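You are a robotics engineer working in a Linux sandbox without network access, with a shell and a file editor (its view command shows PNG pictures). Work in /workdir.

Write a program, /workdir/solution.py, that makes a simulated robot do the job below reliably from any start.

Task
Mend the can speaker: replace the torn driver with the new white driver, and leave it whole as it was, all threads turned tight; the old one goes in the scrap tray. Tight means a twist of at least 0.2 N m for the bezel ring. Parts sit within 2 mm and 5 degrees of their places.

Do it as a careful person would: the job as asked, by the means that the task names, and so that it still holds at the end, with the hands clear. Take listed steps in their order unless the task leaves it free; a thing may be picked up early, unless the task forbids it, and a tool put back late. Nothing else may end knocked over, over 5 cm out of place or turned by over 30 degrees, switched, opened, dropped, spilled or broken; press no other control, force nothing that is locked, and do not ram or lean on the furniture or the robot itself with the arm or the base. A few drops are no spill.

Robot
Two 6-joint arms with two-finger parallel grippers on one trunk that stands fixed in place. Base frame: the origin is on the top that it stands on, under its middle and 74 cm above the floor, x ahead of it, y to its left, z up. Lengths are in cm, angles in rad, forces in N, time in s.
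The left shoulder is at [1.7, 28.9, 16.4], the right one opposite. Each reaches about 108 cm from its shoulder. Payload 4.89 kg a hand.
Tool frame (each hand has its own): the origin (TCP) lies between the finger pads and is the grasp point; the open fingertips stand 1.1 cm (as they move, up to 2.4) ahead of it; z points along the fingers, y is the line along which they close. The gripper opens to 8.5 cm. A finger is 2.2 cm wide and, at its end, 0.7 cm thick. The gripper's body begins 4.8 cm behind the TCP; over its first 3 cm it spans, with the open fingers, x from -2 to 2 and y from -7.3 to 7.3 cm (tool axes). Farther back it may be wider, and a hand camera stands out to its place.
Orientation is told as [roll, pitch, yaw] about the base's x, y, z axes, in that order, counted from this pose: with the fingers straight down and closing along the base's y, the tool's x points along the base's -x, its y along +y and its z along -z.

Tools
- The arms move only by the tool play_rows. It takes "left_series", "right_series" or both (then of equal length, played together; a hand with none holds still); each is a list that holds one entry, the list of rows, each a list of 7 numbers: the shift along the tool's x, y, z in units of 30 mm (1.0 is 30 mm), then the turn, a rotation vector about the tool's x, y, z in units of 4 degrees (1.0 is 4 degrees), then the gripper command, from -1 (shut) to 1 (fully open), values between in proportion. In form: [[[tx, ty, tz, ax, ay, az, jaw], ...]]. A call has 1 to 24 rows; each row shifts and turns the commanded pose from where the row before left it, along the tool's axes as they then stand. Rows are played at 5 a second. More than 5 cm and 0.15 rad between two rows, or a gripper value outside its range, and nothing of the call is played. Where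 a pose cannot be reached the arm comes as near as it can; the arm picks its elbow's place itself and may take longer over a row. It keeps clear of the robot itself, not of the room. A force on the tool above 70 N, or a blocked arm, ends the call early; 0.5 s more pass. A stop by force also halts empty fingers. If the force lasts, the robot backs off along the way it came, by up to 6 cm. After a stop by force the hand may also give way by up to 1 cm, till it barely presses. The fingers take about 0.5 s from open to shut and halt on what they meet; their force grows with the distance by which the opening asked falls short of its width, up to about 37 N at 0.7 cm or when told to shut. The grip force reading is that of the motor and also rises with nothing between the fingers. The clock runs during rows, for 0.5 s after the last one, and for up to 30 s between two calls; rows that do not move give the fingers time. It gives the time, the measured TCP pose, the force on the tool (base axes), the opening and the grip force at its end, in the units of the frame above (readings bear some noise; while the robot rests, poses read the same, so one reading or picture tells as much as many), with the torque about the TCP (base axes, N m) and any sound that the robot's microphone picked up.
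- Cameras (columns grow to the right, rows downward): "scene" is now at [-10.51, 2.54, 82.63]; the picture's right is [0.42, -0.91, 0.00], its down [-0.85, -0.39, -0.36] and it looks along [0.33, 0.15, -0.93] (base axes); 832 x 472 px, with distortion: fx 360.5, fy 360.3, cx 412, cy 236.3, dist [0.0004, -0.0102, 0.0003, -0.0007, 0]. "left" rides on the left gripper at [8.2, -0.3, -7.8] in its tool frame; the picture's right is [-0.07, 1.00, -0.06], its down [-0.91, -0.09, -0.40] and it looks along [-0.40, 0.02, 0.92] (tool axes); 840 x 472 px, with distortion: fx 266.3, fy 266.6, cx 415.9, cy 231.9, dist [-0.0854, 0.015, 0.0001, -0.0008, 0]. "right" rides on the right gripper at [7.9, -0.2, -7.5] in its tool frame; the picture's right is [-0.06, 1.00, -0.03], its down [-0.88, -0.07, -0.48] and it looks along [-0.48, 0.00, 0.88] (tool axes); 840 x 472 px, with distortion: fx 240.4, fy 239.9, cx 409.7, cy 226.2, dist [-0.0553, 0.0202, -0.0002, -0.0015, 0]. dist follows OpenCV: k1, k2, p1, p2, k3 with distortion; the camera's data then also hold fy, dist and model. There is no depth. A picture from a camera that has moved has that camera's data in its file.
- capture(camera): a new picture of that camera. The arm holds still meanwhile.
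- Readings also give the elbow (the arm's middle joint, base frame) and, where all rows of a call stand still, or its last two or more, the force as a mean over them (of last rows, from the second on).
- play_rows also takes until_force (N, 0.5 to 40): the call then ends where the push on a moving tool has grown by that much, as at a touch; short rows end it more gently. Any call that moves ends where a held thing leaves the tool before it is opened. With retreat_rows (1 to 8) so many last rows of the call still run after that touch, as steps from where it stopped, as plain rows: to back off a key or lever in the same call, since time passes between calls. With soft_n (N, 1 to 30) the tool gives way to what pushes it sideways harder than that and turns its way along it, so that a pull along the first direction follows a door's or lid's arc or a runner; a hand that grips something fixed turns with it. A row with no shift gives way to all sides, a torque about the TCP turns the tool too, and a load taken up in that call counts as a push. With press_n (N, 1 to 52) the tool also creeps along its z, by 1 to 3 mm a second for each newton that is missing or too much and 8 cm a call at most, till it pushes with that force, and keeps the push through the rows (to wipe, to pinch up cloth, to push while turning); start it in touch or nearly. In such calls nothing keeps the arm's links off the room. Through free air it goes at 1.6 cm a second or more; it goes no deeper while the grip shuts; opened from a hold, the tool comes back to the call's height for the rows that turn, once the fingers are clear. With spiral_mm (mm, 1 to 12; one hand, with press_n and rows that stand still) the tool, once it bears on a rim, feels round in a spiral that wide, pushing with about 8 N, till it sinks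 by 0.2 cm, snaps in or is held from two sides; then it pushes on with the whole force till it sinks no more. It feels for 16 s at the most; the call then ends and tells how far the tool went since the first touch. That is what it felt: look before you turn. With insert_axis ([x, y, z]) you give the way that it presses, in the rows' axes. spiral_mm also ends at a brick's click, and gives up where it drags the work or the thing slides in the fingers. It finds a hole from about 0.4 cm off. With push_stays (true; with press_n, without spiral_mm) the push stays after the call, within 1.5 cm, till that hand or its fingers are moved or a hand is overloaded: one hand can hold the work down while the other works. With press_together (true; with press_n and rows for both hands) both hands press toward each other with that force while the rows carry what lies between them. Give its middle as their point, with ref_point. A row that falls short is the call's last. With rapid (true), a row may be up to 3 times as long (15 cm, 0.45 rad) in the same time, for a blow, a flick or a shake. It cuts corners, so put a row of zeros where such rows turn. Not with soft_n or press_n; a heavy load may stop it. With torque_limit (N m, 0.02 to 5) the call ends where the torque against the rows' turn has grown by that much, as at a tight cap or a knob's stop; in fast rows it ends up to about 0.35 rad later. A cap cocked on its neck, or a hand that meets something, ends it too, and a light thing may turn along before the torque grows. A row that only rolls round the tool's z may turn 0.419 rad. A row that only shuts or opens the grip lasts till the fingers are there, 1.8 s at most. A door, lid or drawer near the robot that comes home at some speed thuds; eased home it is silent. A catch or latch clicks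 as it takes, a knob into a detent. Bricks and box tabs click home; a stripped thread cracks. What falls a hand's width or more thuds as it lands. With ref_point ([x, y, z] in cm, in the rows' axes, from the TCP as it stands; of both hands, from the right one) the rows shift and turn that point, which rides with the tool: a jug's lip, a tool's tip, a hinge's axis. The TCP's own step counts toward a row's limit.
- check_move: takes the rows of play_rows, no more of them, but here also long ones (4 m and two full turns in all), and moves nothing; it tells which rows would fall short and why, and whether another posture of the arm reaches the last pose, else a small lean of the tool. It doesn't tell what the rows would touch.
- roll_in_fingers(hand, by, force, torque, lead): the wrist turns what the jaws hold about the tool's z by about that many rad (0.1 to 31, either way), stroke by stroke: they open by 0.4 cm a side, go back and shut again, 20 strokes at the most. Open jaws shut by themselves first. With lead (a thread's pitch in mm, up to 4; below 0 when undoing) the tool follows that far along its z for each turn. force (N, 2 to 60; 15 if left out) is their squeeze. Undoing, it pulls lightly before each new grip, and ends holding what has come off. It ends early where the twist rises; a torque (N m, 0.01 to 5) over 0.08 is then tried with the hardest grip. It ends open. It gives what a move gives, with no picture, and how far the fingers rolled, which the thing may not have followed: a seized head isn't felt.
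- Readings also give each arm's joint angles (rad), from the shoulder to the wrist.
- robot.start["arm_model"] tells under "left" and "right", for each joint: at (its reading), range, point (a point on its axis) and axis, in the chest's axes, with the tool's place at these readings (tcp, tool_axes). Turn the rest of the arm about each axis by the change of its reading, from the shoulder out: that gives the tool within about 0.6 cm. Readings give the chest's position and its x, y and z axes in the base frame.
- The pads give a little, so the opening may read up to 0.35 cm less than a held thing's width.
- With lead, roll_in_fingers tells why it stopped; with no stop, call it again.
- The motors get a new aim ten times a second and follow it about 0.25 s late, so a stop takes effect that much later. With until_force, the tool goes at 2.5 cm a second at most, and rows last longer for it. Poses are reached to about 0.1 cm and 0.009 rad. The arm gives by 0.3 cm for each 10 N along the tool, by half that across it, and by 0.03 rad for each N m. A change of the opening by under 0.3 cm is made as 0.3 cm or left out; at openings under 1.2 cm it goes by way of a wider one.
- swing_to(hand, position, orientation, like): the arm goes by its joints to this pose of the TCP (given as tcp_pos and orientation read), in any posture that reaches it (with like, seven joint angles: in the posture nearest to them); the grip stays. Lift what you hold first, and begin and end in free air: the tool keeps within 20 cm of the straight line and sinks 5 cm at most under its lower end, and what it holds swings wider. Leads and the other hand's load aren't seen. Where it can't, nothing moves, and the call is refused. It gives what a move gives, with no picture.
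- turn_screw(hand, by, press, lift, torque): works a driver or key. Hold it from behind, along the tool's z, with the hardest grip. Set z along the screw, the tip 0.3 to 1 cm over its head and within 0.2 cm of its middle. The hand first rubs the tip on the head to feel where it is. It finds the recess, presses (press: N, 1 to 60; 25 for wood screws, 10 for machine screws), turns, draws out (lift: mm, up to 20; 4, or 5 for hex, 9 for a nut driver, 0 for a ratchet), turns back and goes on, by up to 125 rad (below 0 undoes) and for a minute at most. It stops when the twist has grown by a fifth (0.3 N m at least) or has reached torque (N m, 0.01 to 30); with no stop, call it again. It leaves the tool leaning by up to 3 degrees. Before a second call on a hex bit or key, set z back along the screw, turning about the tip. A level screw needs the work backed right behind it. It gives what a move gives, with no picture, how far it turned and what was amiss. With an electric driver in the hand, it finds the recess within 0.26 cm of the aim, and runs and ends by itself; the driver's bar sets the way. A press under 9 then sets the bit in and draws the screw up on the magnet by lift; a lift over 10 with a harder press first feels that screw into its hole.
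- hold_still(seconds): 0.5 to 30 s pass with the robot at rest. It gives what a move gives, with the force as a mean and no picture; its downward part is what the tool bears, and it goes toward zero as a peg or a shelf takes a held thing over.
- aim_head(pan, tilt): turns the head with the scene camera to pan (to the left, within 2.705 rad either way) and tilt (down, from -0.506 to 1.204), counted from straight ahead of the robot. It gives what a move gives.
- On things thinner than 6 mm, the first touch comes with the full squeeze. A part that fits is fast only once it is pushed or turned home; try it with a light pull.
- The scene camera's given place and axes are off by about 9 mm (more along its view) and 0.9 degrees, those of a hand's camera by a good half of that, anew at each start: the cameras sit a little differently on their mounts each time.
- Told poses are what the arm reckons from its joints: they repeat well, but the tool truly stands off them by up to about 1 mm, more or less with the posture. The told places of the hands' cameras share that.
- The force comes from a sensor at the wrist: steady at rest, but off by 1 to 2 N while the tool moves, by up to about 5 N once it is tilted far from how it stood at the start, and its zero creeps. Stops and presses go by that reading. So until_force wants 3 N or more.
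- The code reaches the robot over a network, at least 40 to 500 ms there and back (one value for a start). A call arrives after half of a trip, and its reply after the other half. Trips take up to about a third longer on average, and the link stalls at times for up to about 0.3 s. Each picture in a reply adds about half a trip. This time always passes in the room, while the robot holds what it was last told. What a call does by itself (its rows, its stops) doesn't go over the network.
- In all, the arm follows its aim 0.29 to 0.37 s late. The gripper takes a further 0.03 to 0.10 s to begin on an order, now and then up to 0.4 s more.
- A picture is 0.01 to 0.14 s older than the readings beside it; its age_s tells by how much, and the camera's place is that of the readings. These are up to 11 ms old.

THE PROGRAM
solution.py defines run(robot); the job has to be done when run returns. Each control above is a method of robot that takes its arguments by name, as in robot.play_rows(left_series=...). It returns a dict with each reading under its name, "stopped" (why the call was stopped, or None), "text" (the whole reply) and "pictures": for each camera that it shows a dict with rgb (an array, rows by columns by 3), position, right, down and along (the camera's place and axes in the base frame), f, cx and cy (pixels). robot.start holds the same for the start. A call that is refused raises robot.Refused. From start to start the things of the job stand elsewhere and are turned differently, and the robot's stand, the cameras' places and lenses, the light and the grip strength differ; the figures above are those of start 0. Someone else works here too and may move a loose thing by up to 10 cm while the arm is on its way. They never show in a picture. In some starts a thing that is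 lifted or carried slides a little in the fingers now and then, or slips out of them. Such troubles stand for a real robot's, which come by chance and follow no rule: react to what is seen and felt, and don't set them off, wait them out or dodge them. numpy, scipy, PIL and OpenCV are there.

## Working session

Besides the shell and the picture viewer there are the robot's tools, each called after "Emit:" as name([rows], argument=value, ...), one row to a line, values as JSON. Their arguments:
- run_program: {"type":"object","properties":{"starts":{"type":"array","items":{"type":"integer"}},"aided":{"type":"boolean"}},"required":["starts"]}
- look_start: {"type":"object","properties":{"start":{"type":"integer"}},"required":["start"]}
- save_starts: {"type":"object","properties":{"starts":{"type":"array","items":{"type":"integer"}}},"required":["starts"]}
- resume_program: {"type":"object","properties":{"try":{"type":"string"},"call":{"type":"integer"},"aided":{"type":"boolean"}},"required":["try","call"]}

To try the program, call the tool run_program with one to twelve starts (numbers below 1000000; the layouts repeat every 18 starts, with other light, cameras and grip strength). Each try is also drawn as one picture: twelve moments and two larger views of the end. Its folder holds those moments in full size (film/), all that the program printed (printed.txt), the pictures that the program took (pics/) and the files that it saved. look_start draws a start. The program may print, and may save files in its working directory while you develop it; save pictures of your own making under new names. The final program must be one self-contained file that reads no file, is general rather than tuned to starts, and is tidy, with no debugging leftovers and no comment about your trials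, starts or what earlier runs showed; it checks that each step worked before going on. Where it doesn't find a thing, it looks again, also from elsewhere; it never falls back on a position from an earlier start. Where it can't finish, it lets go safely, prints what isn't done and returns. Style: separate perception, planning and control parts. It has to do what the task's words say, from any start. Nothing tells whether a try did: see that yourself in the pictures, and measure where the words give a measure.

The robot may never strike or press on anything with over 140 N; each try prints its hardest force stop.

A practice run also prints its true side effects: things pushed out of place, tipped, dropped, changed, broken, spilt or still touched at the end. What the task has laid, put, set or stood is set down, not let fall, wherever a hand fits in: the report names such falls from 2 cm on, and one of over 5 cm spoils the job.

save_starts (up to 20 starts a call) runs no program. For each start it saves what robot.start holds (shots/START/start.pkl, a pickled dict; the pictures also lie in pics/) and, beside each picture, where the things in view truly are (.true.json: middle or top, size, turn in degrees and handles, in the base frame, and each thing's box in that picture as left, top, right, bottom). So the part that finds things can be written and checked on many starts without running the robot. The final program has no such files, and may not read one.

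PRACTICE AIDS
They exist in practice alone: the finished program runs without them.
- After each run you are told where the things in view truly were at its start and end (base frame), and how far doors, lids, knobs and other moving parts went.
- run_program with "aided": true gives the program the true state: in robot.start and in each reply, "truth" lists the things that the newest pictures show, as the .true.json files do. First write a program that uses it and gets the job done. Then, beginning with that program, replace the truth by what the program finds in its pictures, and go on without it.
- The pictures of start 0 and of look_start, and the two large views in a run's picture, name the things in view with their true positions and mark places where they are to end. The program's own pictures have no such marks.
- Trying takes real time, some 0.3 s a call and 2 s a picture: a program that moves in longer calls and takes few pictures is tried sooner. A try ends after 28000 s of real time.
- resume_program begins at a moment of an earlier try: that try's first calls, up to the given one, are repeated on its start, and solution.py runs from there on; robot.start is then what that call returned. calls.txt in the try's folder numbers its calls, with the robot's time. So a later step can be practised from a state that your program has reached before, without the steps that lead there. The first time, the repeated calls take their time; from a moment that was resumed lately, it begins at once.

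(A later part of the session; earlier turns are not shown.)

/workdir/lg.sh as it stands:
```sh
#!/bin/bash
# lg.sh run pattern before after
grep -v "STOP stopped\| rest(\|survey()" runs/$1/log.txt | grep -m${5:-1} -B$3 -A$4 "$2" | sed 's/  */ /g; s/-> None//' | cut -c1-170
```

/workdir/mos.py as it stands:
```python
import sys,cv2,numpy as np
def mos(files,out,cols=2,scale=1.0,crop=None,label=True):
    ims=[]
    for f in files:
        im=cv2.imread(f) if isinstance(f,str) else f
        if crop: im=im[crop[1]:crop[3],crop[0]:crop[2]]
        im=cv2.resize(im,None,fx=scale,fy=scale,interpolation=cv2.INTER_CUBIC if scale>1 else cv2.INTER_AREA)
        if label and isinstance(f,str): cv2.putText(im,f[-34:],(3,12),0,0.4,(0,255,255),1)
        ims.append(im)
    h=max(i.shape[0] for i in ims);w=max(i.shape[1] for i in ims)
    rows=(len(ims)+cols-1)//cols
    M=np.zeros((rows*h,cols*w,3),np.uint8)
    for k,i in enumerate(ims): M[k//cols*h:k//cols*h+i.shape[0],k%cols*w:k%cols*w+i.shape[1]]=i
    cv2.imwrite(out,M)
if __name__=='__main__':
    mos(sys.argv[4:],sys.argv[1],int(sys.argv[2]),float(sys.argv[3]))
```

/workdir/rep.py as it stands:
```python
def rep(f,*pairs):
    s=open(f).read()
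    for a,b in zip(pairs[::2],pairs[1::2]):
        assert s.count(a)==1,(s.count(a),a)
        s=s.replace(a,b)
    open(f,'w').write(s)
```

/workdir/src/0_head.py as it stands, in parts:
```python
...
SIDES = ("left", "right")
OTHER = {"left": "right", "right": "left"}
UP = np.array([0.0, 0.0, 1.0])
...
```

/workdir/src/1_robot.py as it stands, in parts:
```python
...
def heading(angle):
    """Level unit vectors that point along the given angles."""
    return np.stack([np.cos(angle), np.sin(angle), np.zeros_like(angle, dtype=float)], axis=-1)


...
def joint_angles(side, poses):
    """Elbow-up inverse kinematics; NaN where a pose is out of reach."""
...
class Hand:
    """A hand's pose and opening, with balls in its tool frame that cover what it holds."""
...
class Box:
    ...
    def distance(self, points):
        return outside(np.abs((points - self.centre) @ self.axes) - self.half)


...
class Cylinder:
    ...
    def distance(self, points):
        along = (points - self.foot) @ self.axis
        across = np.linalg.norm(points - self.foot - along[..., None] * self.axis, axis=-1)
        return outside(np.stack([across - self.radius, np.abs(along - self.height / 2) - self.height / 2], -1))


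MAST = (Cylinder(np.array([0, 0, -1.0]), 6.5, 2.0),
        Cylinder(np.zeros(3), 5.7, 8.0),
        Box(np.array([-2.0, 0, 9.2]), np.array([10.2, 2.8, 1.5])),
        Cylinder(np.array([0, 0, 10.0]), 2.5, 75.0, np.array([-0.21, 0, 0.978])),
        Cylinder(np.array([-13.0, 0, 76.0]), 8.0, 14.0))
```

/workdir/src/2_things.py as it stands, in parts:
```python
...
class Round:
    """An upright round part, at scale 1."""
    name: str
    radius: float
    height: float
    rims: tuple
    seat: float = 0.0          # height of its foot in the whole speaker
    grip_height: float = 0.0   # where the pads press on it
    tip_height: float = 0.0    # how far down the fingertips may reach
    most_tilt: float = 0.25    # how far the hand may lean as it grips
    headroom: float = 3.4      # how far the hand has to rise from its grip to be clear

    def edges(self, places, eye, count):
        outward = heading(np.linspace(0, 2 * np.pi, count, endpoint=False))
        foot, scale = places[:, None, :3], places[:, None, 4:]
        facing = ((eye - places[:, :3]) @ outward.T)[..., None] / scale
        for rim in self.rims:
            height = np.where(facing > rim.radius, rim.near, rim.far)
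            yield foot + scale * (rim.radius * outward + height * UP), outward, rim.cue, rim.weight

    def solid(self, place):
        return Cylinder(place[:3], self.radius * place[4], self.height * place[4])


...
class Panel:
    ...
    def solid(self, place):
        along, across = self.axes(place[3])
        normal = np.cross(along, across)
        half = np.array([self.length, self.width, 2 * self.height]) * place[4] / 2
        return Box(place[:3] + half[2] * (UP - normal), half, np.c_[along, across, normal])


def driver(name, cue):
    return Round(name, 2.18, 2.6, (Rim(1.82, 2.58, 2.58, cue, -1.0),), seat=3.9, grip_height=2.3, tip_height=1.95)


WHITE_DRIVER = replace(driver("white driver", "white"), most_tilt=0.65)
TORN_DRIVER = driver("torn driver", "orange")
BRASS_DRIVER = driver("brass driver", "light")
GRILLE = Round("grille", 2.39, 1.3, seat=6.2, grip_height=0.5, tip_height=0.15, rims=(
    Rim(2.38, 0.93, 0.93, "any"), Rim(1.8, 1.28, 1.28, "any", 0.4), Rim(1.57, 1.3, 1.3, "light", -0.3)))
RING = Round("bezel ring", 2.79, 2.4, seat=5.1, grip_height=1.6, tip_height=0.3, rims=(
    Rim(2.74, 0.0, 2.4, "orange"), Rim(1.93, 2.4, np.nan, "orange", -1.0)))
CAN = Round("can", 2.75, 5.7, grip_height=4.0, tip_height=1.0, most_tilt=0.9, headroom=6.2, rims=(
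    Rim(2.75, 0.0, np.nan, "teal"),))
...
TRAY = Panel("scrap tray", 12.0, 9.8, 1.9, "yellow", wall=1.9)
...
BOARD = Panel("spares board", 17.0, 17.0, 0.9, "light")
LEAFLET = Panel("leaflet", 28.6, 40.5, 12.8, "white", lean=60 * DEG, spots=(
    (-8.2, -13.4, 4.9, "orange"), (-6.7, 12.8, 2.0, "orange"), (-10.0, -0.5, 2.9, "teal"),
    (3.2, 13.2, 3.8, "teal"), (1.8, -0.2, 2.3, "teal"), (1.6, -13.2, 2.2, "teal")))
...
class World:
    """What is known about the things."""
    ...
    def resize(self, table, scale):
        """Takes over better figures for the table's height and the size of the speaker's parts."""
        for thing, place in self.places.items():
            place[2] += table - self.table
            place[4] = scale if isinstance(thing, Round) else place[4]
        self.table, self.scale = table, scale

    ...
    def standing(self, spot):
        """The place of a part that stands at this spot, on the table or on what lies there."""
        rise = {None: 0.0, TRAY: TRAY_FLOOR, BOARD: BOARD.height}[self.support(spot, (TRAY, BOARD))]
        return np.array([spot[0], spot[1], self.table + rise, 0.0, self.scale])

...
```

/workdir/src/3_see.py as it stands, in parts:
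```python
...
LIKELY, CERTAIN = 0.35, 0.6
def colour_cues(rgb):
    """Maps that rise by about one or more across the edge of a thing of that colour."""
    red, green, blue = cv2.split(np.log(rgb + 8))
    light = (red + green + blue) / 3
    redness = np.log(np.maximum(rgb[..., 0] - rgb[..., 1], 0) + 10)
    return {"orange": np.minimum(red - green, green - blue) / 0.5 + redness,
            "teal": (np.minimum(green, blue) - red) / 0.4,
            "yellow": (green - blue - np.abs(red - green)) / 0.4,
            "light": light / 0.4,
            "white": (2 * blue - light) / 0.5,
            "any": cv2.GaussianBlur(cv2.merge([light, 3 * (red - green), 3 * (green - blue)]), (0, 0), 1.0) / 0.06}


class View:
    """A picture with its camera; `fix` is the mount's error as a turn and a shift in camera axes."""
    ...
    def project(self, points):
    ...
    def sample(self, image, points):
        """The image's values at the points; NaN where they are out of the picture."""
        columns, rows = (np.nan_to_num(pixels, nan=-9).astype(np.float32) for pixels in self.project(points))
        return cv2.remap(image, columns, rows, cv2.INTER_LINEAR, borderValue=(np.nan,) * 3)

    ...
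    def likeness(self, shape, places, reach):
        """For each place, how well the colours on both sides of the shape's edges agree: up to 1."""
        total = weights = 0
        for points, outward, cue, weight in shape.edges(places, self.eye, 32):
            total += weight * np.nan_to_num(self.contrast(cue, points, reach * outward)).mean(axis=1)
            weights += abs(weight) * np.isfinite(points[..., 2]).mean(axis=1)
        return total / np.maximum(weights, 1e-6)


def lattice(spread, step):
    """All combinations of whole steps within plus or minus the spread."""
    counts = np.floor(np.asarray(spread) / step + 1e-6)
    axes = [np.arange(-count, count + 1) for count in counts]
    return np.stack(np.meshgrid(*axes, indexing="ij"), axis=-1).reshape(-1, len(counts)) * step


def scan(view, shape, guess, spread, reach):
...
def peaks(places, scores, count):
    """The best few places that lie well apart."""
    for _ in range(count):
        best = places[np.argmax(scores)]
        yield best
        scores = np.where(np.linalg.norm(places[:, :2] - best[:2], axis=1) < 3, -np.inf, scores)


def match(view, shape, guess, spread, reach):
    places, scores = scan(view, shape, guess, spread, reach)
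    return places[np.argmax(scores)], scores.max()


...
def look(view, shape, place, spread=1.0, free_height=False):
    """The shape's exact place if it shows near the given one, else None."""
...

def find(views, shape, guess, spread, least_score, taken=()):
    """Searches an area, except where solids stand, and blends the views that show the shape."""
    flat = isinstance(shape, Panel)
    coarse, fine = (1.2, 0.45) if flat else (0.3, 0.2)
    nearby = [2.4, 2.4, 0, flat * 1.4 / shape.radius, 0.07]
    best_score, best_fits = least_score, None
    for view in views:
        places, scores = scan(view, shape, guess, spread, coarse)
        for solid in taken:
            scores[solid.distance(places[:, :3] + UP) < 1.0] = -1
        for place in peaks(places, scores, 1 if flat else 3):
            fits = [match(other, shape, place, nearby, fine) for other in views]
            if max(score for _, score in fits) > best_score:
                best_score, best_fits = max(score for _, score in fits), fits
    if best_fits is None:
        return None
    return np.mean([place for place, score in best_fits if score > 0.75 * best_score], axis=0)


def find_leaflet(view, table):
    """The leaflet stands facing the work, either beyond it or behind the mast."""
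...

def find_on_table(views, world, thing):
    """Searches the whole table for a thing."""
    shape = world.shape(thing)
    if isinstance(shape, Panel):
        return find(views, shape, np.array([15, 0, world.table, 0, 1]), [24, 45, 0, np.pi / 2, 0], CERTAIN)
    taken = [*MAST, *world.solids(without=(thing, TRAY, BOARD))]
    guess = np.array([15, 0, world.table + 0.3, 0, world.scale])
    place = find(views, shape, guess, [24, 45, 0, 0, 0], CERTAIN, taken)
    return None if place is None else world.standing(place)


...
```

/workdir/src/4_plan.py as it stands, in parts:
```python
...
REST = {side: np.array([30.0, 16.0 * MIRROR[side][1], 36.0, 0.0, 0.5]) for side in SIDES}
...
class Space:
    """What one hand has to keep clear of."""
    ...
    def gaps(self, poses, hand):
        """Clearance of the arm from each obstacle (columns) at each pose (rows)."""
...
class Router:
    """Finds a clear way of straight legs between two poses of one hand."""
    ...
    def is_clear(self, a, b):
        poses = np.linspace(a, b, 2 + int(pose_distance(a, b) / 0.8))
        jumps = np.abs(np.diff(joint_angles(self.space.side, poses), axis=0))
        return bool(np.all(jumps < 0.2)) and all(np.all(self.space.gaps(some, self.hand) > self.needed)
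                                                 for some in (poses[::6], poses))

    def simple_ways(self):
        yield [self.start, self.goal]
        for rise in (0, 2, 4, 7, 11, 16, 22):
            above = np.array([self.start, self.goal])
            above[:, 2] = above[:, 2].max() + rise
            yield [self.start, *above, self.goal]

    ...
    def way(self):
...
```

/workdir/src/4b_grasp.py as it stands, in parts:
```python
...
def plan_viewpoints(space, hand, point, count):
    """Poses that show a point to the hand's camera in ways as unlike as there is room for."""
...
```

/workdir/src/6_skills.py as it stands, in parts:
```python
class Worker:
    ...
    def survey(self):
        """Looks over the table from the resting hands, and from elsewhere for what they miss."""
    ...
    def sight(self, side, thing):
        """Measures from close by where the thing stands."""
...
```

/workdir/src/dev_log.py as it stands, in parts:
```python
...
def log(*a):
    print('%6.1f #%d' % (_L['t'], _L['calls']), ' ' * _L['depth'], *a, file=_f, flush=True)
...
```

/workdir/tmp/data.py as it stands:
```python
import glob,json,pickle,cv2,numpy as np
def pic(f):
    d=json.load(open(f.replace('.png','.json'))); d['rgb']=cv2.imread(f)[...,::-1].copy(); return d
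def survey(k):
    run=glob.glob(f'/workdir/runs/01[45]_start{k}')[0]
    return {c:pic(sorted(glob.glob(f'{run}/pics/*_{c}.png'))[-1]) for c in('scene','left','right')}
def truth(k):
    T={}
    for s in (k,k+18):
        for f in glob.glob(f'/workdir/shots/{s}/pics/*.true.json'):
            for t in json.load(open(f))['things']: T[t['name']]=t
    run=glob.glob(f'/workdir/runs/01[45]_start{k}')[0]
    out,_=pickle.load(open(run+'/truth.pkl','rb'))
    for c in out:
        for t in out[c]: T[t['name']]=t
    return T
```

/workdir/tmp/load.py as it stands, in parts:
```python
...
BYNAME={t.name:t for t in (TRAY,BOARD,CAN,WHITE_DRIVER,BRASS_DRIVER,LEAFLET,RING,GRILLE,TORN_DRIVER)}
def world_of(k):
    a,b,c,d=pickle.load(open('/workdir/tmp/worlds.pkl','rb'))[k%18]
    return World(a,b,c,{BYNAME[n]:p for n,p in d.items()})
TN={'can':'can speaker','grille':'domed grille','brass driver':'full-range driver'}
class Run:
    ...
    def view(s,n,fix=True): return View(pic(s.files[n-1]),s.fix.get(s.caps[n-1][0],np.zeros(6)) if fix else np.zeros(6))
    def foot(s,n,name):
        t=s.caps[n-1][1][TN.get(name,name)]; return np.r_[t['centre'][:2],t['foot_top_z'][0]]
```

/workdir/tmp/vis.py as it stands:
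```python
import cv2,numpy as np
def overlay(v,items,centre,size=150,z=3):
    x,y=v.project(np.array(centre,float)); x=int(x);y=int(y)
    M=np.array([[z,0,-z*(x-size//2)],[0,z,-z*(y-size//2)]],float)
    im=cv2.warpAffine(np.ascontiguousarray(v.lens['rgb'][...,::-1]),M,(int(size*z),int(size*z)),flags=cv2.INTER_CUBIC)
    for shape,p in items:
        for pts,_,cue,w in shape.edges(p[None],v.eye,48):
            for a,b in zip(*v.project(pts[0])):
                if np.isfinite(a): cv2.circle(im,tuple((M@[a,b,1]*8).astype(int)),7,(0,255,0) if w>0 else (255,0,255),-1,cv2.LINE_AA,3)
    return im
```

```bash
cd /workdir && cat > tmp/t.py <<'E'
exec(open('tmp/load.py').read())
ims=[]
for k in range(18):
    S=survey(k); T=truth(k); w=world_of(k); V=[View(S[c]) for c in SIDES]
    out=[]
    for nm in ('white driver','full-range driver'):
        if nm not in T: out.append('-'); ims.append(np.zeros((80,80,3),np.uint8)); continue
        f=np.r_[T[nm]['centre'][:2],.3,0,1.03]
        m=[match(v,WHITE_DRIVER,f,[2.4,2.4,0,0,.07],.2) for v in V]
        b=int(np.argmax([x[1] for x in m])); v=V[b]; p=m[b][0]
        col=np.nanmedian(v.sample(v.rgb,(p[:3]+p[4]*(2.0*heading(np.linspace(0,6.28,40))+2.55*UP))[None])[0],axis=0)
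        out.append('%s %s b/r %.2f at %s'%(np.array([x[1] for x in m]),col.round(),col[2]/col[0],f[:2]))
        c,r=v.project(p[:3]+2*UP)
        ims.append(cv2.resize(cv2.getRectSubPix(S[SIDES[b]]['rgb'][...,::-1].copy(),(40,40),(float(np.nan_to_num(c)),float(np.nan_to_num(r)))),(80,80)))
    print(k,*out,'board' if BOARD in w.places else 'NOBOARD','brass' if BRASS_DRIVER in w.places else '', 'wz %.1f'%(T['white driver']['foot_top_z'][0]-T['can speaker']['foot_top_z'][0]),'%.1f'%w.places[WHITE_DRIVER][2])
mos(ims,'tmp/a.png',12)
E
python3 tmp/t.py 2>&1 | grep -v Warn
```

```text
0 [0.82 0.92] [93. 87. 87.] b/r 0.94 at [  3.9 -26.5] [0.65 0.83] [112.  91.  61.] b/r 0.54 at [ 27.1 -42.6] board  wz 0.9 0.9
1 [0.91 0.89] [157. 147. 136.] b/r 0.87 at [ -0.3 -12.3] [0.78 0.77] [132. 104.  74.] b/r 0.56 at [ 22.  -38.9] board  wz 0.8 0.4
2 [0.67 0.79] [130. 121. 112.] b/r 0.86 at [18.1 15.2] - board  wz 0.0 -0.4
3 [0.98 0.92] [179. 192. 189.] b/r 1.06 at [24.1  4. ] - board brass wz 0.0 -0.1
4 [0.83 0.92] [140. 141. 136.] b/r 0.97 at [ 13.6 -22.5] [0.29 0.78] [128. 111.  73.] b/r 0.57 at [ 22.1 -40. ] board  wz 0.9 0.4
5 [0.88 0.96] [186. 184. 180.] b/r 0.97 at [ 16.7 -10.3] - board brass wz 0.0 -0.1
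6 [0.92 0.87] [128. 129. 125.] b/r 0.98 at [  3.5 -18.9] - board  wz 0.8 0.2
7 [0.9  0.92] [146. 133. 117.] b/r 0.80 at [13.2 22.9] - board  wz 0.9 0.1
8 [0.8  0.79] [195. 191. 187.] b/r 0.96 at [14.4 -2.5] - board  wz 0.0 -0.4
9 [0.5  0.84] [142. 130. 119.] b/r 0.84 at [15.  -2.8] - board  wz 0.0 -0.7
10 [0.82 0.93] [178. 178. 178.] b/r 1.00 at [ 17.8 -11.3] - board  wz 0.0 -0.5
11 [0.96 0.93] [167. 173. 161.] b/r 0.96 at [13.1 -0.7] - board  wz 0.0 -0.3
12 [0.97 0.88] [168. 163. 149.] b/r 0.89 at [13.9 15.5] - board  wz 0.9 0.2
13 [0.97 0.94] [139. 135. 118.] b/r 0.85 at [  1.3 -20.4] [0.91 0.86] [131. 113.  67.] b/r 0.51 at [ 26.5 -37.8] board brass wz 0.8 0.7
14 [0.87 0.91] [117. 112. 101.] b/r 0.86 at [  4.7 -25.7] - board  wz 0.9 0.7
15 [0.89 0.92] [158. 154. 151.] b/r 0.95 at [15.1 -0.5] - board  wz 0.0 -0.7
16 [0.86 0.94] [143. 128. 124.] b/r 0.87 at [  2.3 -15.1] - board  wz 0.0 -0.3
17 [0.93 0.86] [172. 168. 166.] b/r 0.96 at [27.3 11. ] - board  wz 0.0 -0.7
```

View /workdir/tmp/a.png

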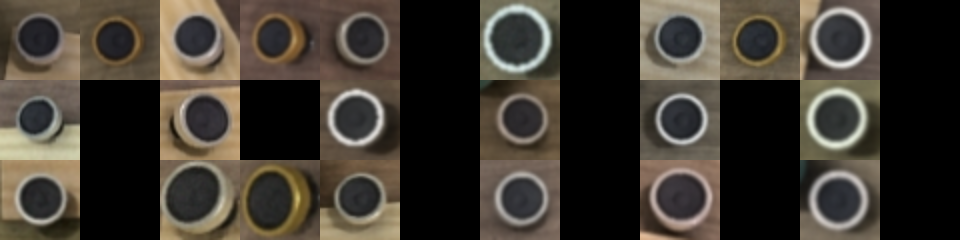

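```bash
cd /workdir && python3 - <<'E'
from rep import rep
rep('src/3_see.py',
'"white": (2 * blue - light) / 0.5,','"white": (blue - 3 * np.maximum(red - blue - 0.25, 0)) / 0.4,',
'''def find(views, shape, guess, spread, least_score, taken=()):
    """Searches an area, except where solids stand, and blends the views that show the shape."""
''','''def is_hidden(view, places, solids):
    """For each place, whether a solid stands on it or close before it in the line of sight."""
    rays = view.eye - places[:, :3]
    probes = places[:, :3] + np.array([0.5, 2.0, 4.0, 6.0])[:, None, None] * rays / rays[:, 2:]
    return sum((solid.distance(probes).min(axis=0) < 0.5 for solid in solids), np.zeros(len(places))) > 0


def find(views, shape, guess, spread, least_score, solids=()):
    """Searches an area, except where the solids hide it, and blends the views that show the shape."""
''',
'''        for solid in taken:
            scores[solid.distance(places[:, :3] + UP) < 1.0] = -1
        for place in peaks(places, scores, 1 if flat else 3):
            fits = [match(other, shape, place, nearby, fine) for other in views]
''','''        likely = scores > 0.3 * least_score
        scores[likely] *= ~is_hidden(view, places[likely], solids)
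        for peak in peaks(places, scores, 1 if flat else 3):
            fits = []
            for other in views:
                place, score = match(other, shape, peak, nearby, fine)
                fits.append((place, score * ~is_hidden(other, place[None], solids)[0]))
''',
'''def find_on_table(views, world, thing):
    """Searches the whole table for a thing."""
    shape = world.shape(thing)
    if isinstance(shape, Panel):
        return find(views, shape, np.array([15, 0, world.table, 0, 1]), [24, 45, 0, np.pi / 2, 0], CERTAIN)
    taken = [*MAST, *world.solids(without=(thing, TRAY, BOARD))]
    guess = np.array([15, 0, world.table + 0.3, 0, world.scale])
    place = find(views, shape, guess, [24, 45, 0, 0, 0], CERTAIN, taken)
    return None if place is None else world.standing(place)
''','''def find_on_table(views, world, thing, near=None):
    """Searches for a thing near a place, or all over the table."""
    shape = world.shape(thing)
    middle, spread = ((15, 0), (24, 45)) if near is None else (near[:2], (15, 15))
    if isinstance(shape, Panel):
        return find(views, shape, np.r_[middle, world.table, 0, 1], [*spread, 0, np.pi / 2, 0], CERTAIN)
    solids = [*MAST, *world.solids(without=(thing, TRAY, BOARD))]
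    place = find(views, shape, np.r_[middle, world.table + 0.3, 0, world.scale], [*spread, 0, 0, 0], CERTAIN, solids)
    return None if place is None else world.standing(place)
''')
rep('src/2_things.py','driver("brass driver", "light")','driver("brass driver", "yellow")')
E
cat > tmp/t3.py <<'E'
exec(open('tmp/load.py').read())
for k in range(18):
    S=survey(k); T=truth(k); w=World(); V=[View(S[c]) for c in SIDES]; t0=time.time()
    lf=find_leaflet(View(S['scene']),0)
    if lf is not None: w.places[LEAFLET]=lf
    out=[]
    for th in (TRAY,BOARD,CAN,WHITE_DRIVER,BRASS_DRIVER):
        p=find_on_table(V,w,th); t=T.get(TN.get(th.name,th.name))
        if p is None: out.append(th.name[:6]+' none'+(' (true %s)'%t['centre'][:2] if t else '')); continue
        w.places[th]=p
        s=max(match(v,w.shape(th),p,[.9,.9,0,0,0],.45 if isinstance(th,Panel) else .2)[1] for v in V)
        out.append('%s %.2f %s'%(th.name[:6],s,(p[:2]-t['centre'][:2]).round(1) if t else 'AT %s'%p[:2]))
    t=T.get('full-range driver')
    if t: out.append('imp W%.2f T%.2f'%tuple(max(match(v,sh,np.r_[t['centre'][:2],.3,0,1.03],[2.4,2.4,0,0,.07],.2)[1] for v in V) for sh in (WHITE_DRIVER,TORN_DRIVER)))
    print(k,*out,'%.0fs'%(time.time()-t0))
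E
python3 tmp/t3.py
```

```text
0 scrap  0.96 [-1.  -0.6] spares 0.82 [-0.5 -0.6] can 0.86 [-0.6 -0.6] white  0.97 [-1.  -1.1] brass  none (true [27.1, -42.6]) imp W0.63 T0.61 4s
1 scrap  0.99 [ 0.4 -0.4] spares 0.93 AT [  0.15 -18.67] can 0.80 [ 0.4 -0.1] white  0.77 [ 0.1 -0.3] brass  none (true [22.0, -38.9]) imp W0.61 T0.54 4s
2 scrap  0.87 [0.2 0.8] spares 0.95 [-0.4 -0. ] can 0.76 [0.1 0.5] white  0.59 [-10.5 -11.7] brass  none 3s
3 scrap  0.86 [0.3 0.1] spares 0.93 [ 0.  -0.1] can 0.90 [ 0.1 -0.1] white  0.99 [ 0.1 -0.1] brass  0.63 AT [21.  12.3] 3s
4 scrap  0.95 [ 0.1 -0.3] spares 0.85 [0.2 0.8] can 0.85 [0.2 0. ] white  0.90 [0.  0.5] brass  none (true [22.1, -40.0]) imp W0.47 T0.63 4s
5 scrap  0.89 AT [ 7.58 21.3 ] spares 0.87 AT [ 14.32 -22.12] can 0.65 [ 0.2 -1.1] white  0.98 [ 0.2 -1.1] brass  0.43 AT [ 16.6 -39.3] 4s
6 scrap  0.93 [-0.  -0.9] spares 0.90 [ 0.2 -0.1] can 0.88 [ 0.3 -0.5] white  0.95 [ 0.  -0.4] brass  none 4s
7 scrap  0.96 [-0.2  0.2] spares 0.76 [-0.7 -1. ] can 0.88 [-0.5 -0.3] white  0.95 [-0.7 -0.5] brass  none 3s
8 scrap  0.91 [-0.1 -0.4] spares 0.93 [-0.  -0.6] can 0.80 [ 0.1 -0.5] white  0.74 [ 0.1 -0.4] brass  none 3s
9 scrap  0.98 [-0.1  0.1] spares 0.93 [ 0.4 -0.5] can 0.79 [0.4 0. ] white  0.82 [ -7.6 -21.2] brass  none 3s
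10 scrap  0.96 [ 0.7 -0.5] spares 0.92 [0.8 0.8] can 0.83 [0.4 0.1] white  0.83 [0.6 0.6] brass  none 4s
11 scrap  0.95 [0.5 0.5] spares 0.92 [0.4 0.1] can 0.70 [0.1 0.6] white  0.98 [0.3 0.3] brass  none 3s
12 scrap  0.85 [0.3 0.2] spares 0.85 [ 0.4 -0.3] can 0.86 [-0.1 -0.5] white  0.90 [-0.1  0. ] brass  none 3s
13 scrap  0.89 [ 1.1 -2. ] spares 0.65 [0.1 0.3] can 0.74 [ 0.4 -0.7] white  0.13 [-0.1 -0.1] brass  none (true [26.5, -37.8]) imp W0.57 T0.74 4s
14 scrap  0.94 [0.  0.2] spares 0.85 [0.2 0.2] can 0.72 [0.1 0.1] white  0.95 [-0.1 -0.3] brass  none 4s
15 scrap  0.91 [-0.2  0.5] spares 0.93 [-0.1  0. ] can 0.85 [0.  0.6] white  0.86 [-0.1  0.4] brass  none 3s
16 scrap  0.91 [ 0.1 -0.5] spares 0.89 [-0.  -0.6] can 0.74 [ 0.2 -0.6] white  0.98 [ 0.1 -0.4] brass  none 4s
17 scrap  0.96 [0.2 0. ] spares 0.90 [ 0.1 -1.1] can 0.91 [ 0.  -1.1] white  0.91 [0.3 0.4] brass  none 3s
```

```bash
cd /workdir && python3 - <<'E'
from rep import rep
rep('src/3_see.py','"white": (blue - 3 * np.maximum(red - blue - 0.25, 0)) / 0.4,','"white": (2 * blue - light) / 0.5,')
rep('src/2_things.py','driver("brass driver", "yellow")','driver("brass driver", "light")')
E
cat > tmp/t.py <<'E'
exec(open('tmp/load.py').read())
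for d in sorted(glob.glob('runs/017_*')):
    R=Run(d[5:]); ln={l['n'] for l in R.looks}
    if len(R.caps)<30: continue
    sc=R.looks[-1]['guess'][4]; tab=R.foot(20,'can')[2]
    for n in range(33,37):
        if n in ln or n+1 in ln or R.caps[n-1][0]!='left' or R.caps[n][0]!='right': continue
        for v in (R.view(n),R.view(n+1)):
            out=[]
            for sh in (WHITE_DRIVER,GRILLE,BRASS_DRIVER,TORN_DRIVER,RING):
                if TN.get(sh.name,sh.name) not in R.caps[n][1]: out.append('-'); continue
                p,s=match(v,sh,np.r_[R.foot(n+1,sh.name),0,sc],[.8,.8,0,0,.07],.2)
                col=np.log(8+np.nanmedian(v.sample(v.rgb,(p[:3]+p[4]*(.9*sh.radius*heading(np.linspace(0,6.28,40))+sh.rims[0].far*UP))[None])[0],axis=0))
                out.append('%s %.2f rg %.2f rb %.2f |'%(sh.name[:5],s,col[0]-col[1],col[0]-col[2]))
            print(d[9:],*out)
        break
E
python3 tmp/t.py 2>&1 | grep -v "Warn\|nanmed"
```

```text
start0 white 0.82 rg 0.09 rb 0.18 | grill 0.83 rg 0.07 rb 0.15 | brass 0.88 rg 0.22 rb 0.60 | torn  0.71 rg 0.34 rb 0.70 | bezel 0.77 rg 0.51 rb 1.13 |
start0 white 0.91 rg 0.06 rb 0.06 | grill 0.68 rg 0.01 rb 0.01 | brass 0.97 rg 0.19 rb 0.55 | torn  0.78 rg 0.42 rb 0.81 | bezel 0.76 rg 0.46 rb 0.82 |
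start1 white 0.93 rg 0.05 rb 0.09 | grill 0.84 rg 0.05 rb 0.07 | brass 0.93 rg 0.21 rb 0.55 | torn  0.85 rg 0.32 rb 0.56 | bezel 0.90 rg 0.63 rb 1.31 |
start1 white 0.94 rg 0.11 rb 0.17 | grill 0.81 rg 0.08 rb 0.07 | brass 0.96 rg 0.27 rb 0.64 | torn  0.78 rg 0.44 rb 0.74 | bezel 0.82 rg 0.60 rb 1.05 |
start10 white 0.94 rg 0.01 rb 0.05 | grill 0.81 rg -0.01 rb 0.04 | brass 0.97 rg 0.16 rb 0.51 | torn  0.82 rg 0.27 rb 0.55 | bezel 0.87 rg 0.53 rb 1.06 |
start10 white 0.97 rg -0.01 rb -0.02 | grill 0.69 rg 0.00 rb 0.00 | brass 0.97 rg 0.11 rb 0.41 | torn  0.79 rg 0.20 rb 0.42 | bezel 0.77 rg 0.37 rb 0.60 |
start12 white 0.96 rg 0.01 rb 0.07 | grill 0.84 rg 0.06 rb 0.20 | brass 0.02 rg 0.02 rb 0.07 | torn  0.67 rg 0.21 rb 0.48 | bezel 0.76 rg 0.39 rb 0.65 |
start12 white 0.89 rg 0.10 rb 0.18 | grill 0.86 rg 0.11 rb 0.22 | brass -0.01 rg 0.08 rb 0.15 | torn  0.69 rg 0.27 rb 0.55 | bezel 0.85 rg 0.56 rb 1.09 |
start7 white 0.89 rg 0.09 rb 0.17 | grill 0.76 rg 0.06 rb 0.07 | - torn  0.70 rg 0.28 rb 0.68 | bezel 0.79 rg 0.58 rb 1.40 |
start7 white 0.92 rg 0.08 rb 0.17 | grill 0.76 rg 0.07 rb 0.11 | - torn  0.83 rg 0.27 rb 0.61 | bezel 0.84 rg 0.58 rb 2.05 |
start9 white 0.90 rg 0.03 rb 0.03 | grill 0.83 rg 0.09 rb 0.14 | - torn  0.60 rg 0.25 rb 0.66 | bezel 0.66 rg 0.55 rb 0.86 |
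start9 white 0.92 rg 0.08 rb 0.15 | grill 0.79 rg 0.11 rb 0.25 | - torn  0.68 rg 0.30 rb 0.73 | bezel 0.77 rg 0.71 rb 1.15 |
```

```bash
cd /workdir && python3 - <<'E'
from rep import rep
rep('src/2_things.py',
'''    headroom: float = 3.4      # how far the hand has to rise from its grip to be clear
''','''    headroom: float = 3.4      # how far the hand has to rise from its grip to be clear
    colourless: bool = False   # whether its rim is white or grey
''',
'most_tilt=0.65)','most_tilt=0.65, colourless=True)',
'tip_height=0.15, rims=(','tip_height=0.15, colourless=True, rims=(')
rep('src/3_see.py',
'''        return total / np.maximum(weights, 1e-6)
''','''        return total / np.maximum(weights, 1e-6)

    def stain(self, shape, place):
        """How much yellower than under any lamp the rim of a white or grey shape would be at this place."""
        if isinstance(shape, Panel) or not shape.colourless:
            return 0.0
        rim = 0.92 * shape.radius * heading(np.linspace(0, 2 * np.pi, 40)) + shape.rims[0].far * UP
        red, _, blue = np.nan_to_num(self.sample(self.rgb, place[:3] + place[4] * rim[None]))[0].T + 8
        return max(np.median(np.log(red / blue)) - 0.27, 0.0)
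''',
'''                fits.append((place, score * ~is_hidden(other, place[None], solids)[0]))
''','''                fits.append((place, score * ~is_hidden(other, place[None], solids)[0] - 2 * other.stain(shape, place)))
''',
'peaks(places, scores, 1 if flat else 3)','peaks(places, scores, 1 if flat else 5)')
E
python3 tmp/t3.py | sed 's/.*can/can/'
```

```text
can 0.86 [-0.6 -0.6] white  0.91 [-1.  -1.1] brass  0.95 [-0.5 -0.3] imp W0.83 T0.61 4s
can 0.80 [ 0.4 -0.1] white  0.66 [ 0.1 -0.3] brass  0.81 [0.4 0.3] imp W0.78 T0.54 4s
can 0.76 [0.1 0.5] white  0.50 [0.  0.1] brass  none 3s
can 0.90 [ 0.1 -0.1] white  0.97 [ 0.1 -0.1] brass  none 3s
can 0.85 [0.2 0. ] white  0.80 [0.  0.5] brass  0.60 [-0.1  1.5] imp W0.78 T0.63 4s
can 0.65 [ 0.2 -1.1] white  0.96 [ 0.3 -1.1] brass  0.90 AT [ 16.6 -39.1] 4s
can 0.88 [ 0.3 -0.5] white  0.88 [ 0.  -0.4] brass  0.90 AT [ 21.4 -45.1] 4s
can 0.88 [-0.5 -0.3] white  0.89 [-0.7 -0.5] brass  none 4s
can 0.80 [ 0.1 -0.5] white  0.63 [ 0.1 -0.4] brass  none 4s
can 0.79 [0.4 0. ] white  none (true [15.0, -2.8]) brass  0.70 AT [15.4 -3.3] 4s
can 0.83 [0.4 0.1] white  0.75 [0.6 0.6] brass  0.55 AT [ 27.7 -44.4] 4s
can 0.70 [0.1 0.6] white  0.96 [0.3 0.3] brass  0.80 AT [ 1.2 28. ] 3s
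can 0.86 [-0.1 -0.5] white  0.82 [-0.1  0. ] brass  none 3s
can 0.74 [ 0.4 -0.7] white  0.08 [-0.1 -0.1] brass  0.81 [-0.4  0.7] imp W0.91 T0.74 4s
can 0.72 [0.1 0.1] white  0.89 [-0.1 -0.3] brass  none 4s
can 0.85 [0.  0.6] white  0.77 [-0.1  0.4] brass  0.94 AT [-5.1 32.4] 4s
can 0.74 [ 0.2 -0.6] white  0.94 [ 0.1 -0.4] brass  none 4s
can 0.91 [ 0.  -1.1] white  0.85 [ 0.1 -0.4] brass  none 4s
```

```bash
cd /workdir && cat > tmp/t.py <<'E'
exec(open('tmp/load.py').read())
ims=[]
for k,p in ((9,(15.4,-3.3)),(2,(18.1,15.2)),(8,(14.4,-2.5)),(11,(1.2,28)),(15,(-5.1,32.4))):
    S=survey(k)
    for c in SIDES:
        v=View(S[c]); q,s=match(v,WHITE_DRIVER,np.r_[p,.3,0,1.03],[2.4,2.4,0,0,.07],.2)
        q2,s2=match(v,WHITE_DRIVER,np.r_[p,.3,0,1.03],[2.4,2.4,0,0,.15],.2)
        print(k,c,q,'%.2f stain %.2f'%(s,v.stain(WHITE_DRIVER,q)),q2,'%.2f stain %.2f'%(s2,v.stain(WHITE_DRIVER,q2)))
        cc,r=v.project(np.r_[p,2])
        ims.append(cv2.resize(cv2.getRectSubPix(S[c]['rgb'][...,::-1].copy(),(90,90),(float(np.nan_to_num(cc)),float(np.nan_to_num(r)))),(200,200)))
mos(ims,'tmp/a.png',4)
E
python3 tmp/t.py
```

```text
9 left [15.2  -2.7   0.3   0.    0.98] 0.44 stain 0.00 [15.2  -2.7   0.3   0.    0.89] 0.94 stain 0.00
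9 right [15.4  -3.3   0.3   0.    0.98] 0.87 stain 0.00 [15.4  -3.3   0.3   0.    0.94] 0.93 stain 0.00
2 left [18.5  15.4   0.3   0.    0.98] 0.67 stain 0.00 [18.5  15.4   0.3   0.    0.89] 0.97 stain 0.00
2 right [17.7  15.2   0.3   0.    0.98] 0.79 stain 0.00 [17.5  15.4   0.3   0.    0.94] 0.94 stain 0.00
8 left [15.2  -2.7   0.3   0.    0.98] 0.80 stain 0.00 [15.   -2.9   0.3   0.    0.89] 0.97 stain 0.00
8 right [13.8  -3.1   0.3   0.    0.98] 0.79 stain 0.00 [13.6  -2.9   0.3   0.    0.89] 0.88 stain 0.00
11 left [ 1.4  27.2   0.3   0.    1.08] 0.46 stain 0.28 [ 1.4  27.2   0.3   0.    1.08] 0.46 stain 0.28
11 right [ 1.   28.8   0.3   0.    1.08] 0.63 stain 0.22 [ 1.2  28.6   0.3   0.    1.12] 0.85 stain 0.21
15 left [-3.9  34.8   0.3   0.    0.98] 0.06 stain 0.00 [-2.7  30.    0.3   0.    1.17] 0.06 stain 0.00
15 right [-5.1  32.4   0.3   0.    0.98] 0.85 stain 0.23 [-5.1  32.4   0.3   0.    0.98] 0.85 stain 0.23
```

View /workdir/tmp/a.png

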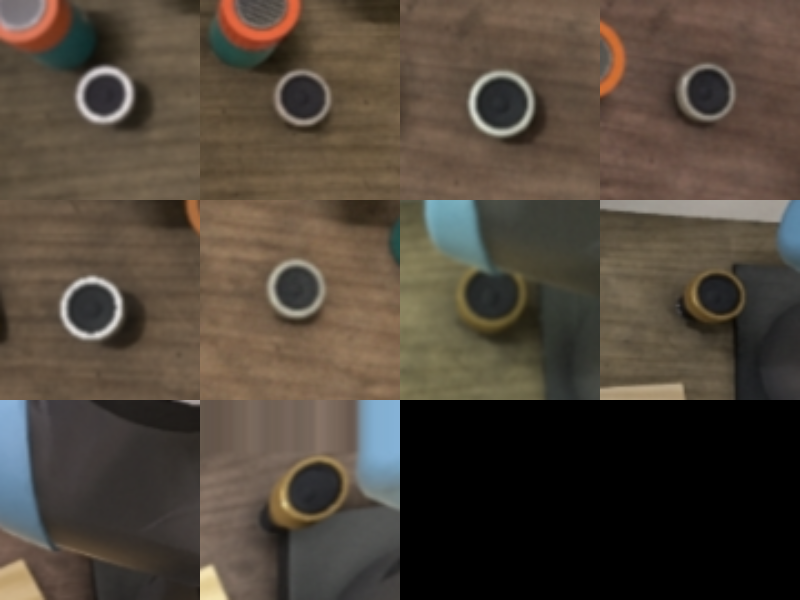

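```bash
cd /workdir && python3 - <<'E'
from rep import rep
rep('src/3_see.py',
'nearby = [2.4, 2.4, 0, flat * 1.4 / shape.radius, 0.07]','nearby = [2.4, 2.4, 0, flat * 1.4 / shape.radius, 0.07 if flat else 0.1]',
'world.scale], [*spread, 0, 0, 0], CERTAIN, solids)','world.scale], [*spread, 0, 0, 0.07], CERTAIN, solids)')
E
python3 tmp/t3.py | sed 's/.*can/can/; s/imp W.*T[0-9.]*//'; ./lg.sh 017_start14 FAIL 8 1
```

```text
can 0.86 [-0.6 -0.6] white  0.89 [-0.9 -1.1] brass  0.95 [-0.5 -0.3]  7s
can 0.80 [ 0.3 -0.1] white  0.66 [-0.  -0.3] brass  0.87 [0.3 0.1]  7s
can 0.74 [0.  0.5] white  0.68 [-0.1  0.2] brass  none 6s
can 0.90 [ 0.1 -0.1] white  0.97 [ 0.1 -0.1] brass  none 6s
can 0.85 [0.2 0. ] white  0.91 [-0.1  0.4] brass  0.50 [0.  1.4]  6s
can 0.66 [ 0.3 -1.1] white  0.96 [ 0.3 -1. ] brass  0.90 AT [ 16.6 -39.1] 6s
can 0.88 [ 0.3 -0.5] white  0.89 [-0.1 -0.5] brass  0.57 AT [ 21.3 -45.3] 6s
can 0.88 [-0.5 -0.3] white  0.90 [-0.7 -0.4] brass  none 6s
can 0.80 [ 0.1 -0.6] white  0.63 [-0.1 -0.4] brass  none 6s
can 0.80 [ 0.3 -0.1] white  0.45 [ 0.2 -0.2] brass  none 6s
can 0.83 [0.4 0.1] white  0.75 [0.5 0.5] brass  0.41 AT [ 27.7 -44.5] 7s
can 0.70 [0.3 0.4] white  0.96 [0.3 0.3] brass  0.80 AT [ 1.3 27.9] 6s
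can 0.85 [-0.1 -0.4] white  0.82 [-0.1  0. ] brass  none 6s
can 0.54 [ 0.4 -0.4] white  0.06 [-0.2 -0.2] brass  0.95 [-1.3  1.9]  6s
can 0.72 [0.2 0.2] white  0.91 [-0.1 -0.2] brass  none 6s
can 0.84 [0.  0.5] white  0.77 [-0.1  0.4] brass  0.94 AT [-5.1 32.4] 6s
can 0.74 [ 0.2 -0.5] white  0.94 [ 0.1 -0.4] brass  none 6s
can 0.91 [ 0.  -1.1] white  0.85 [ 0.1 -0.4] brass  none 6s
 23.6 #17 go(left [11.69 11.18 9.09 0.79 0.7 ])  
 23.6 #18 look can pic 9 moved [0.1 1.01 1.48] err [0.2 1.11 1.68] score 0.98
 25.4 #19 go(left [19.54 5.16 9.09 1.05 0.7 ])  
 25.4 #20 look can pic 10 moved [0.56 0.56 1.43] err [0.66 0.66 1.63] score 0.98
 28.0 #21 go(left [ 9.75 -1.29 20.44 1.31 -0.3 ])  
 28.0 #22 look can pic 11 moved [-0.48 -0.82 2.04] err [-0.38 -0.72 2.24] score 0.94
 35.6 #24 go(left [30. 16. 36. 0. 0.5])  
 35.6 #24 go(right [ 30. -16. 36. 0. 0.5])  
 35.6 #24 FAIL go(right [ 9.75 4.29 20.44 -1.31 -0.3 ]) there is no clear way for the right hand
 35.6 #24 END [('can speaker', [10.4, 1.4, 3.0], 98.0, 0), ('white driver', [4.7, -25.7, 2.1], -9.0, 0), ('domed grille', [10.4, 1.4, 7.4], 98.0, 0), ('bezel ring', [10.4
```

```bash
cd /workdir && cat > tmp/t.py <<'E'
exec(open('tmp/load.py').read())
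w=world_of(14)
sp=Space('right',w.table,w.solids(),Hand(REST['left']))
g=np.array([9.75,4.29,20.44,-1.31,-0.3]); r=Router(sp,Hand(REST['right']),g)
print(r.start,r.goal,r.needed)
P=np.linspace(r.start,r.goal,12); print(np.c_[joint_angles('right',P),sp.gaps(P,r.hand).min(1),sp.gaps(P,r.hand).argmin(1)])
# all viewpoints of all layouts: how many need the tree search
for k in range(18):
    w=world_of(k); top=w.places[CAN][:3]+7.5*w.scale*UP; out=[]
    for side in SIDES:
        sp=Space(side,w.table,w.solids(),Hand(REST[OTHER[side]])); h=Hand(REST[side])
        for g in plan_viewpoints(sp,h,top,6)+[REST[side]]:
            r=Router(sp,h,g); t=time.time()
            if any(all(r.is_clear(a,b) for a,b in zip(way,way[1:])) for way in r.simple_ways()): out.append('.'); h=Hand(g); continue
            try: n=len(r.way()); h=Hand(g)
            except Failure: n='X'
            out.append('(%s %.0fs)'%(n,time.time()-t))
    print(k,''.join(out))
E
python3 tmp/t.py
```

```text
[ 30.  -16.   36.    0.    0.5] [ 9.75  4.29 20.44 -1.31 -0.3 ] [1.5 1.5 1.5 1.5 1.5 1.5 1.5 1.5 1.5 1.5 1.5 1.5 1.5 1.5]
[[ 0.32 -0.14  1.63  1.01  1.42  0.28  2.84 10.  ]
 [ 0.37 -0.21  1.72  1.13  1.38  0.45  3.01  4.  ]
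 [ 0.43 -0.27  1.81  1.25  1.35  0.63  3.2   4.  ]
 [ 0.51 -0.31  1.88  1.38  1.36  0.85  2.57 10.  ]
 [ 0.61 -0.34  1.95  1.51  1.39  1.08  0.86 10.  ]
 [ 0.72 -0.33  1.99  1.62  1.44  1.32 -0.38 10.  ]
 [ 0.84 -0.3   2.01  1.71  1.51  1.56 -0.72 10.  ]
 [ 0.96 -0.24  2.    1.76  1.58  1.79 -0.16  0.  ]
 [ 1.07 -0.17  1.97  1.77  1.64  2.02  0.34  0.  ]
 [ 1.15 -0.08  1.93  1.75  1.69  2.23  1.16  0.  ]
 [ 1.23  0.01  1.86  1.7   1.72  2.43  2.07  0.  ]
 [ 1.28  0.11  1.79  1.64  1.73  2.61  2.92  0.  ]]
0 ....(3 0s)...(3 0s)..(3 0s)..
1 ........(3 0s)....(3 0s)
2 ..............
3 ......(3 0s)...(3 0s)...
4 ...(3 0s).(3 0s)(3 0s)......(3 0s)
5 ..........(3 0s)...
6 (3 0s)....(3 0s)........
7 ..............
8 .....(4 0s)(3 0s)..(3 0s).(3 0s).(3 0s)
9 .......(3 0s)(4 0s)....(4 0s)
10 ..............
11 ..(3 0s)(3 0s)...(3 0s)(4 0s).....
12 ..(3 0s).(3 0s).........
13 ...........(3 0s)..
14 ...(3 0s).(3 0s).(X 7s)...(X 7s)(X 7s).
15 ...(4 0s)..(3 0s).......
16 ........(3 0s).....
17 ..............
```

```bash
cd /workdir && cat > tmp/t.py <<'E'
exec(open('tmp/load.py').read())
for d in sorted(glob.glob('runs/017_*')):
    R=Run(d[5:]); out=[]
    for i,l in enumerate(R.looks[:-1]):
        if R.looks[i+1]['n']!=l['n']: continue
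        sh=BYNAME[l['name']]; v=R.view(l['n'])
        a=look(v,sh,l['guess']); b=look(v,sh,l['guess'],1.2,True)
        out.append('%s %s %s'%(sh.name[:5],(a-l['guess'])[:2],(b-a)[:3]))
    print(d[9:],*out)
E
python3 tmp/t.py
```

```text
start0 white [ 0.01 -0.06] [0.   0.03 0.02] grill [-0.09  0.02] [ 0.13  0.02 -0.2 ] bezel [-0.    0.06] [-0.03  0.04  0.09]
start1 white [ 0.01 -0.03] [-0.03  0.01  0.11] grill [0.48 0.53] [ 0. -0.  0.] bezel [ 0.01 -0.03] [-0.05  0.02  0.16]
start10
start12 white [ 0.09 -0.05] [-0.  0.  0.] grill [-0.16  0.  ] [ 0.04 -0.   -0.04] bezel [-0.01 -0.04] [-0.06 -0.04  0.09]
start13
start14
start7 white [0.23 0.08] [-0.13  0.01  0.16] grill [-0.15  0.02] [-0.03 -0.02  0.05] bezel [ 0.05 -0.09] [-0.    0.12  0.11]
start9 white [-0.    0.07] [ 0.  0. -0.] grill [-0.15 -0.05] [-0.07 -0.01  0.08] bezel [-0.05 -0.01] [-0.02 -0.08  0.11]
```

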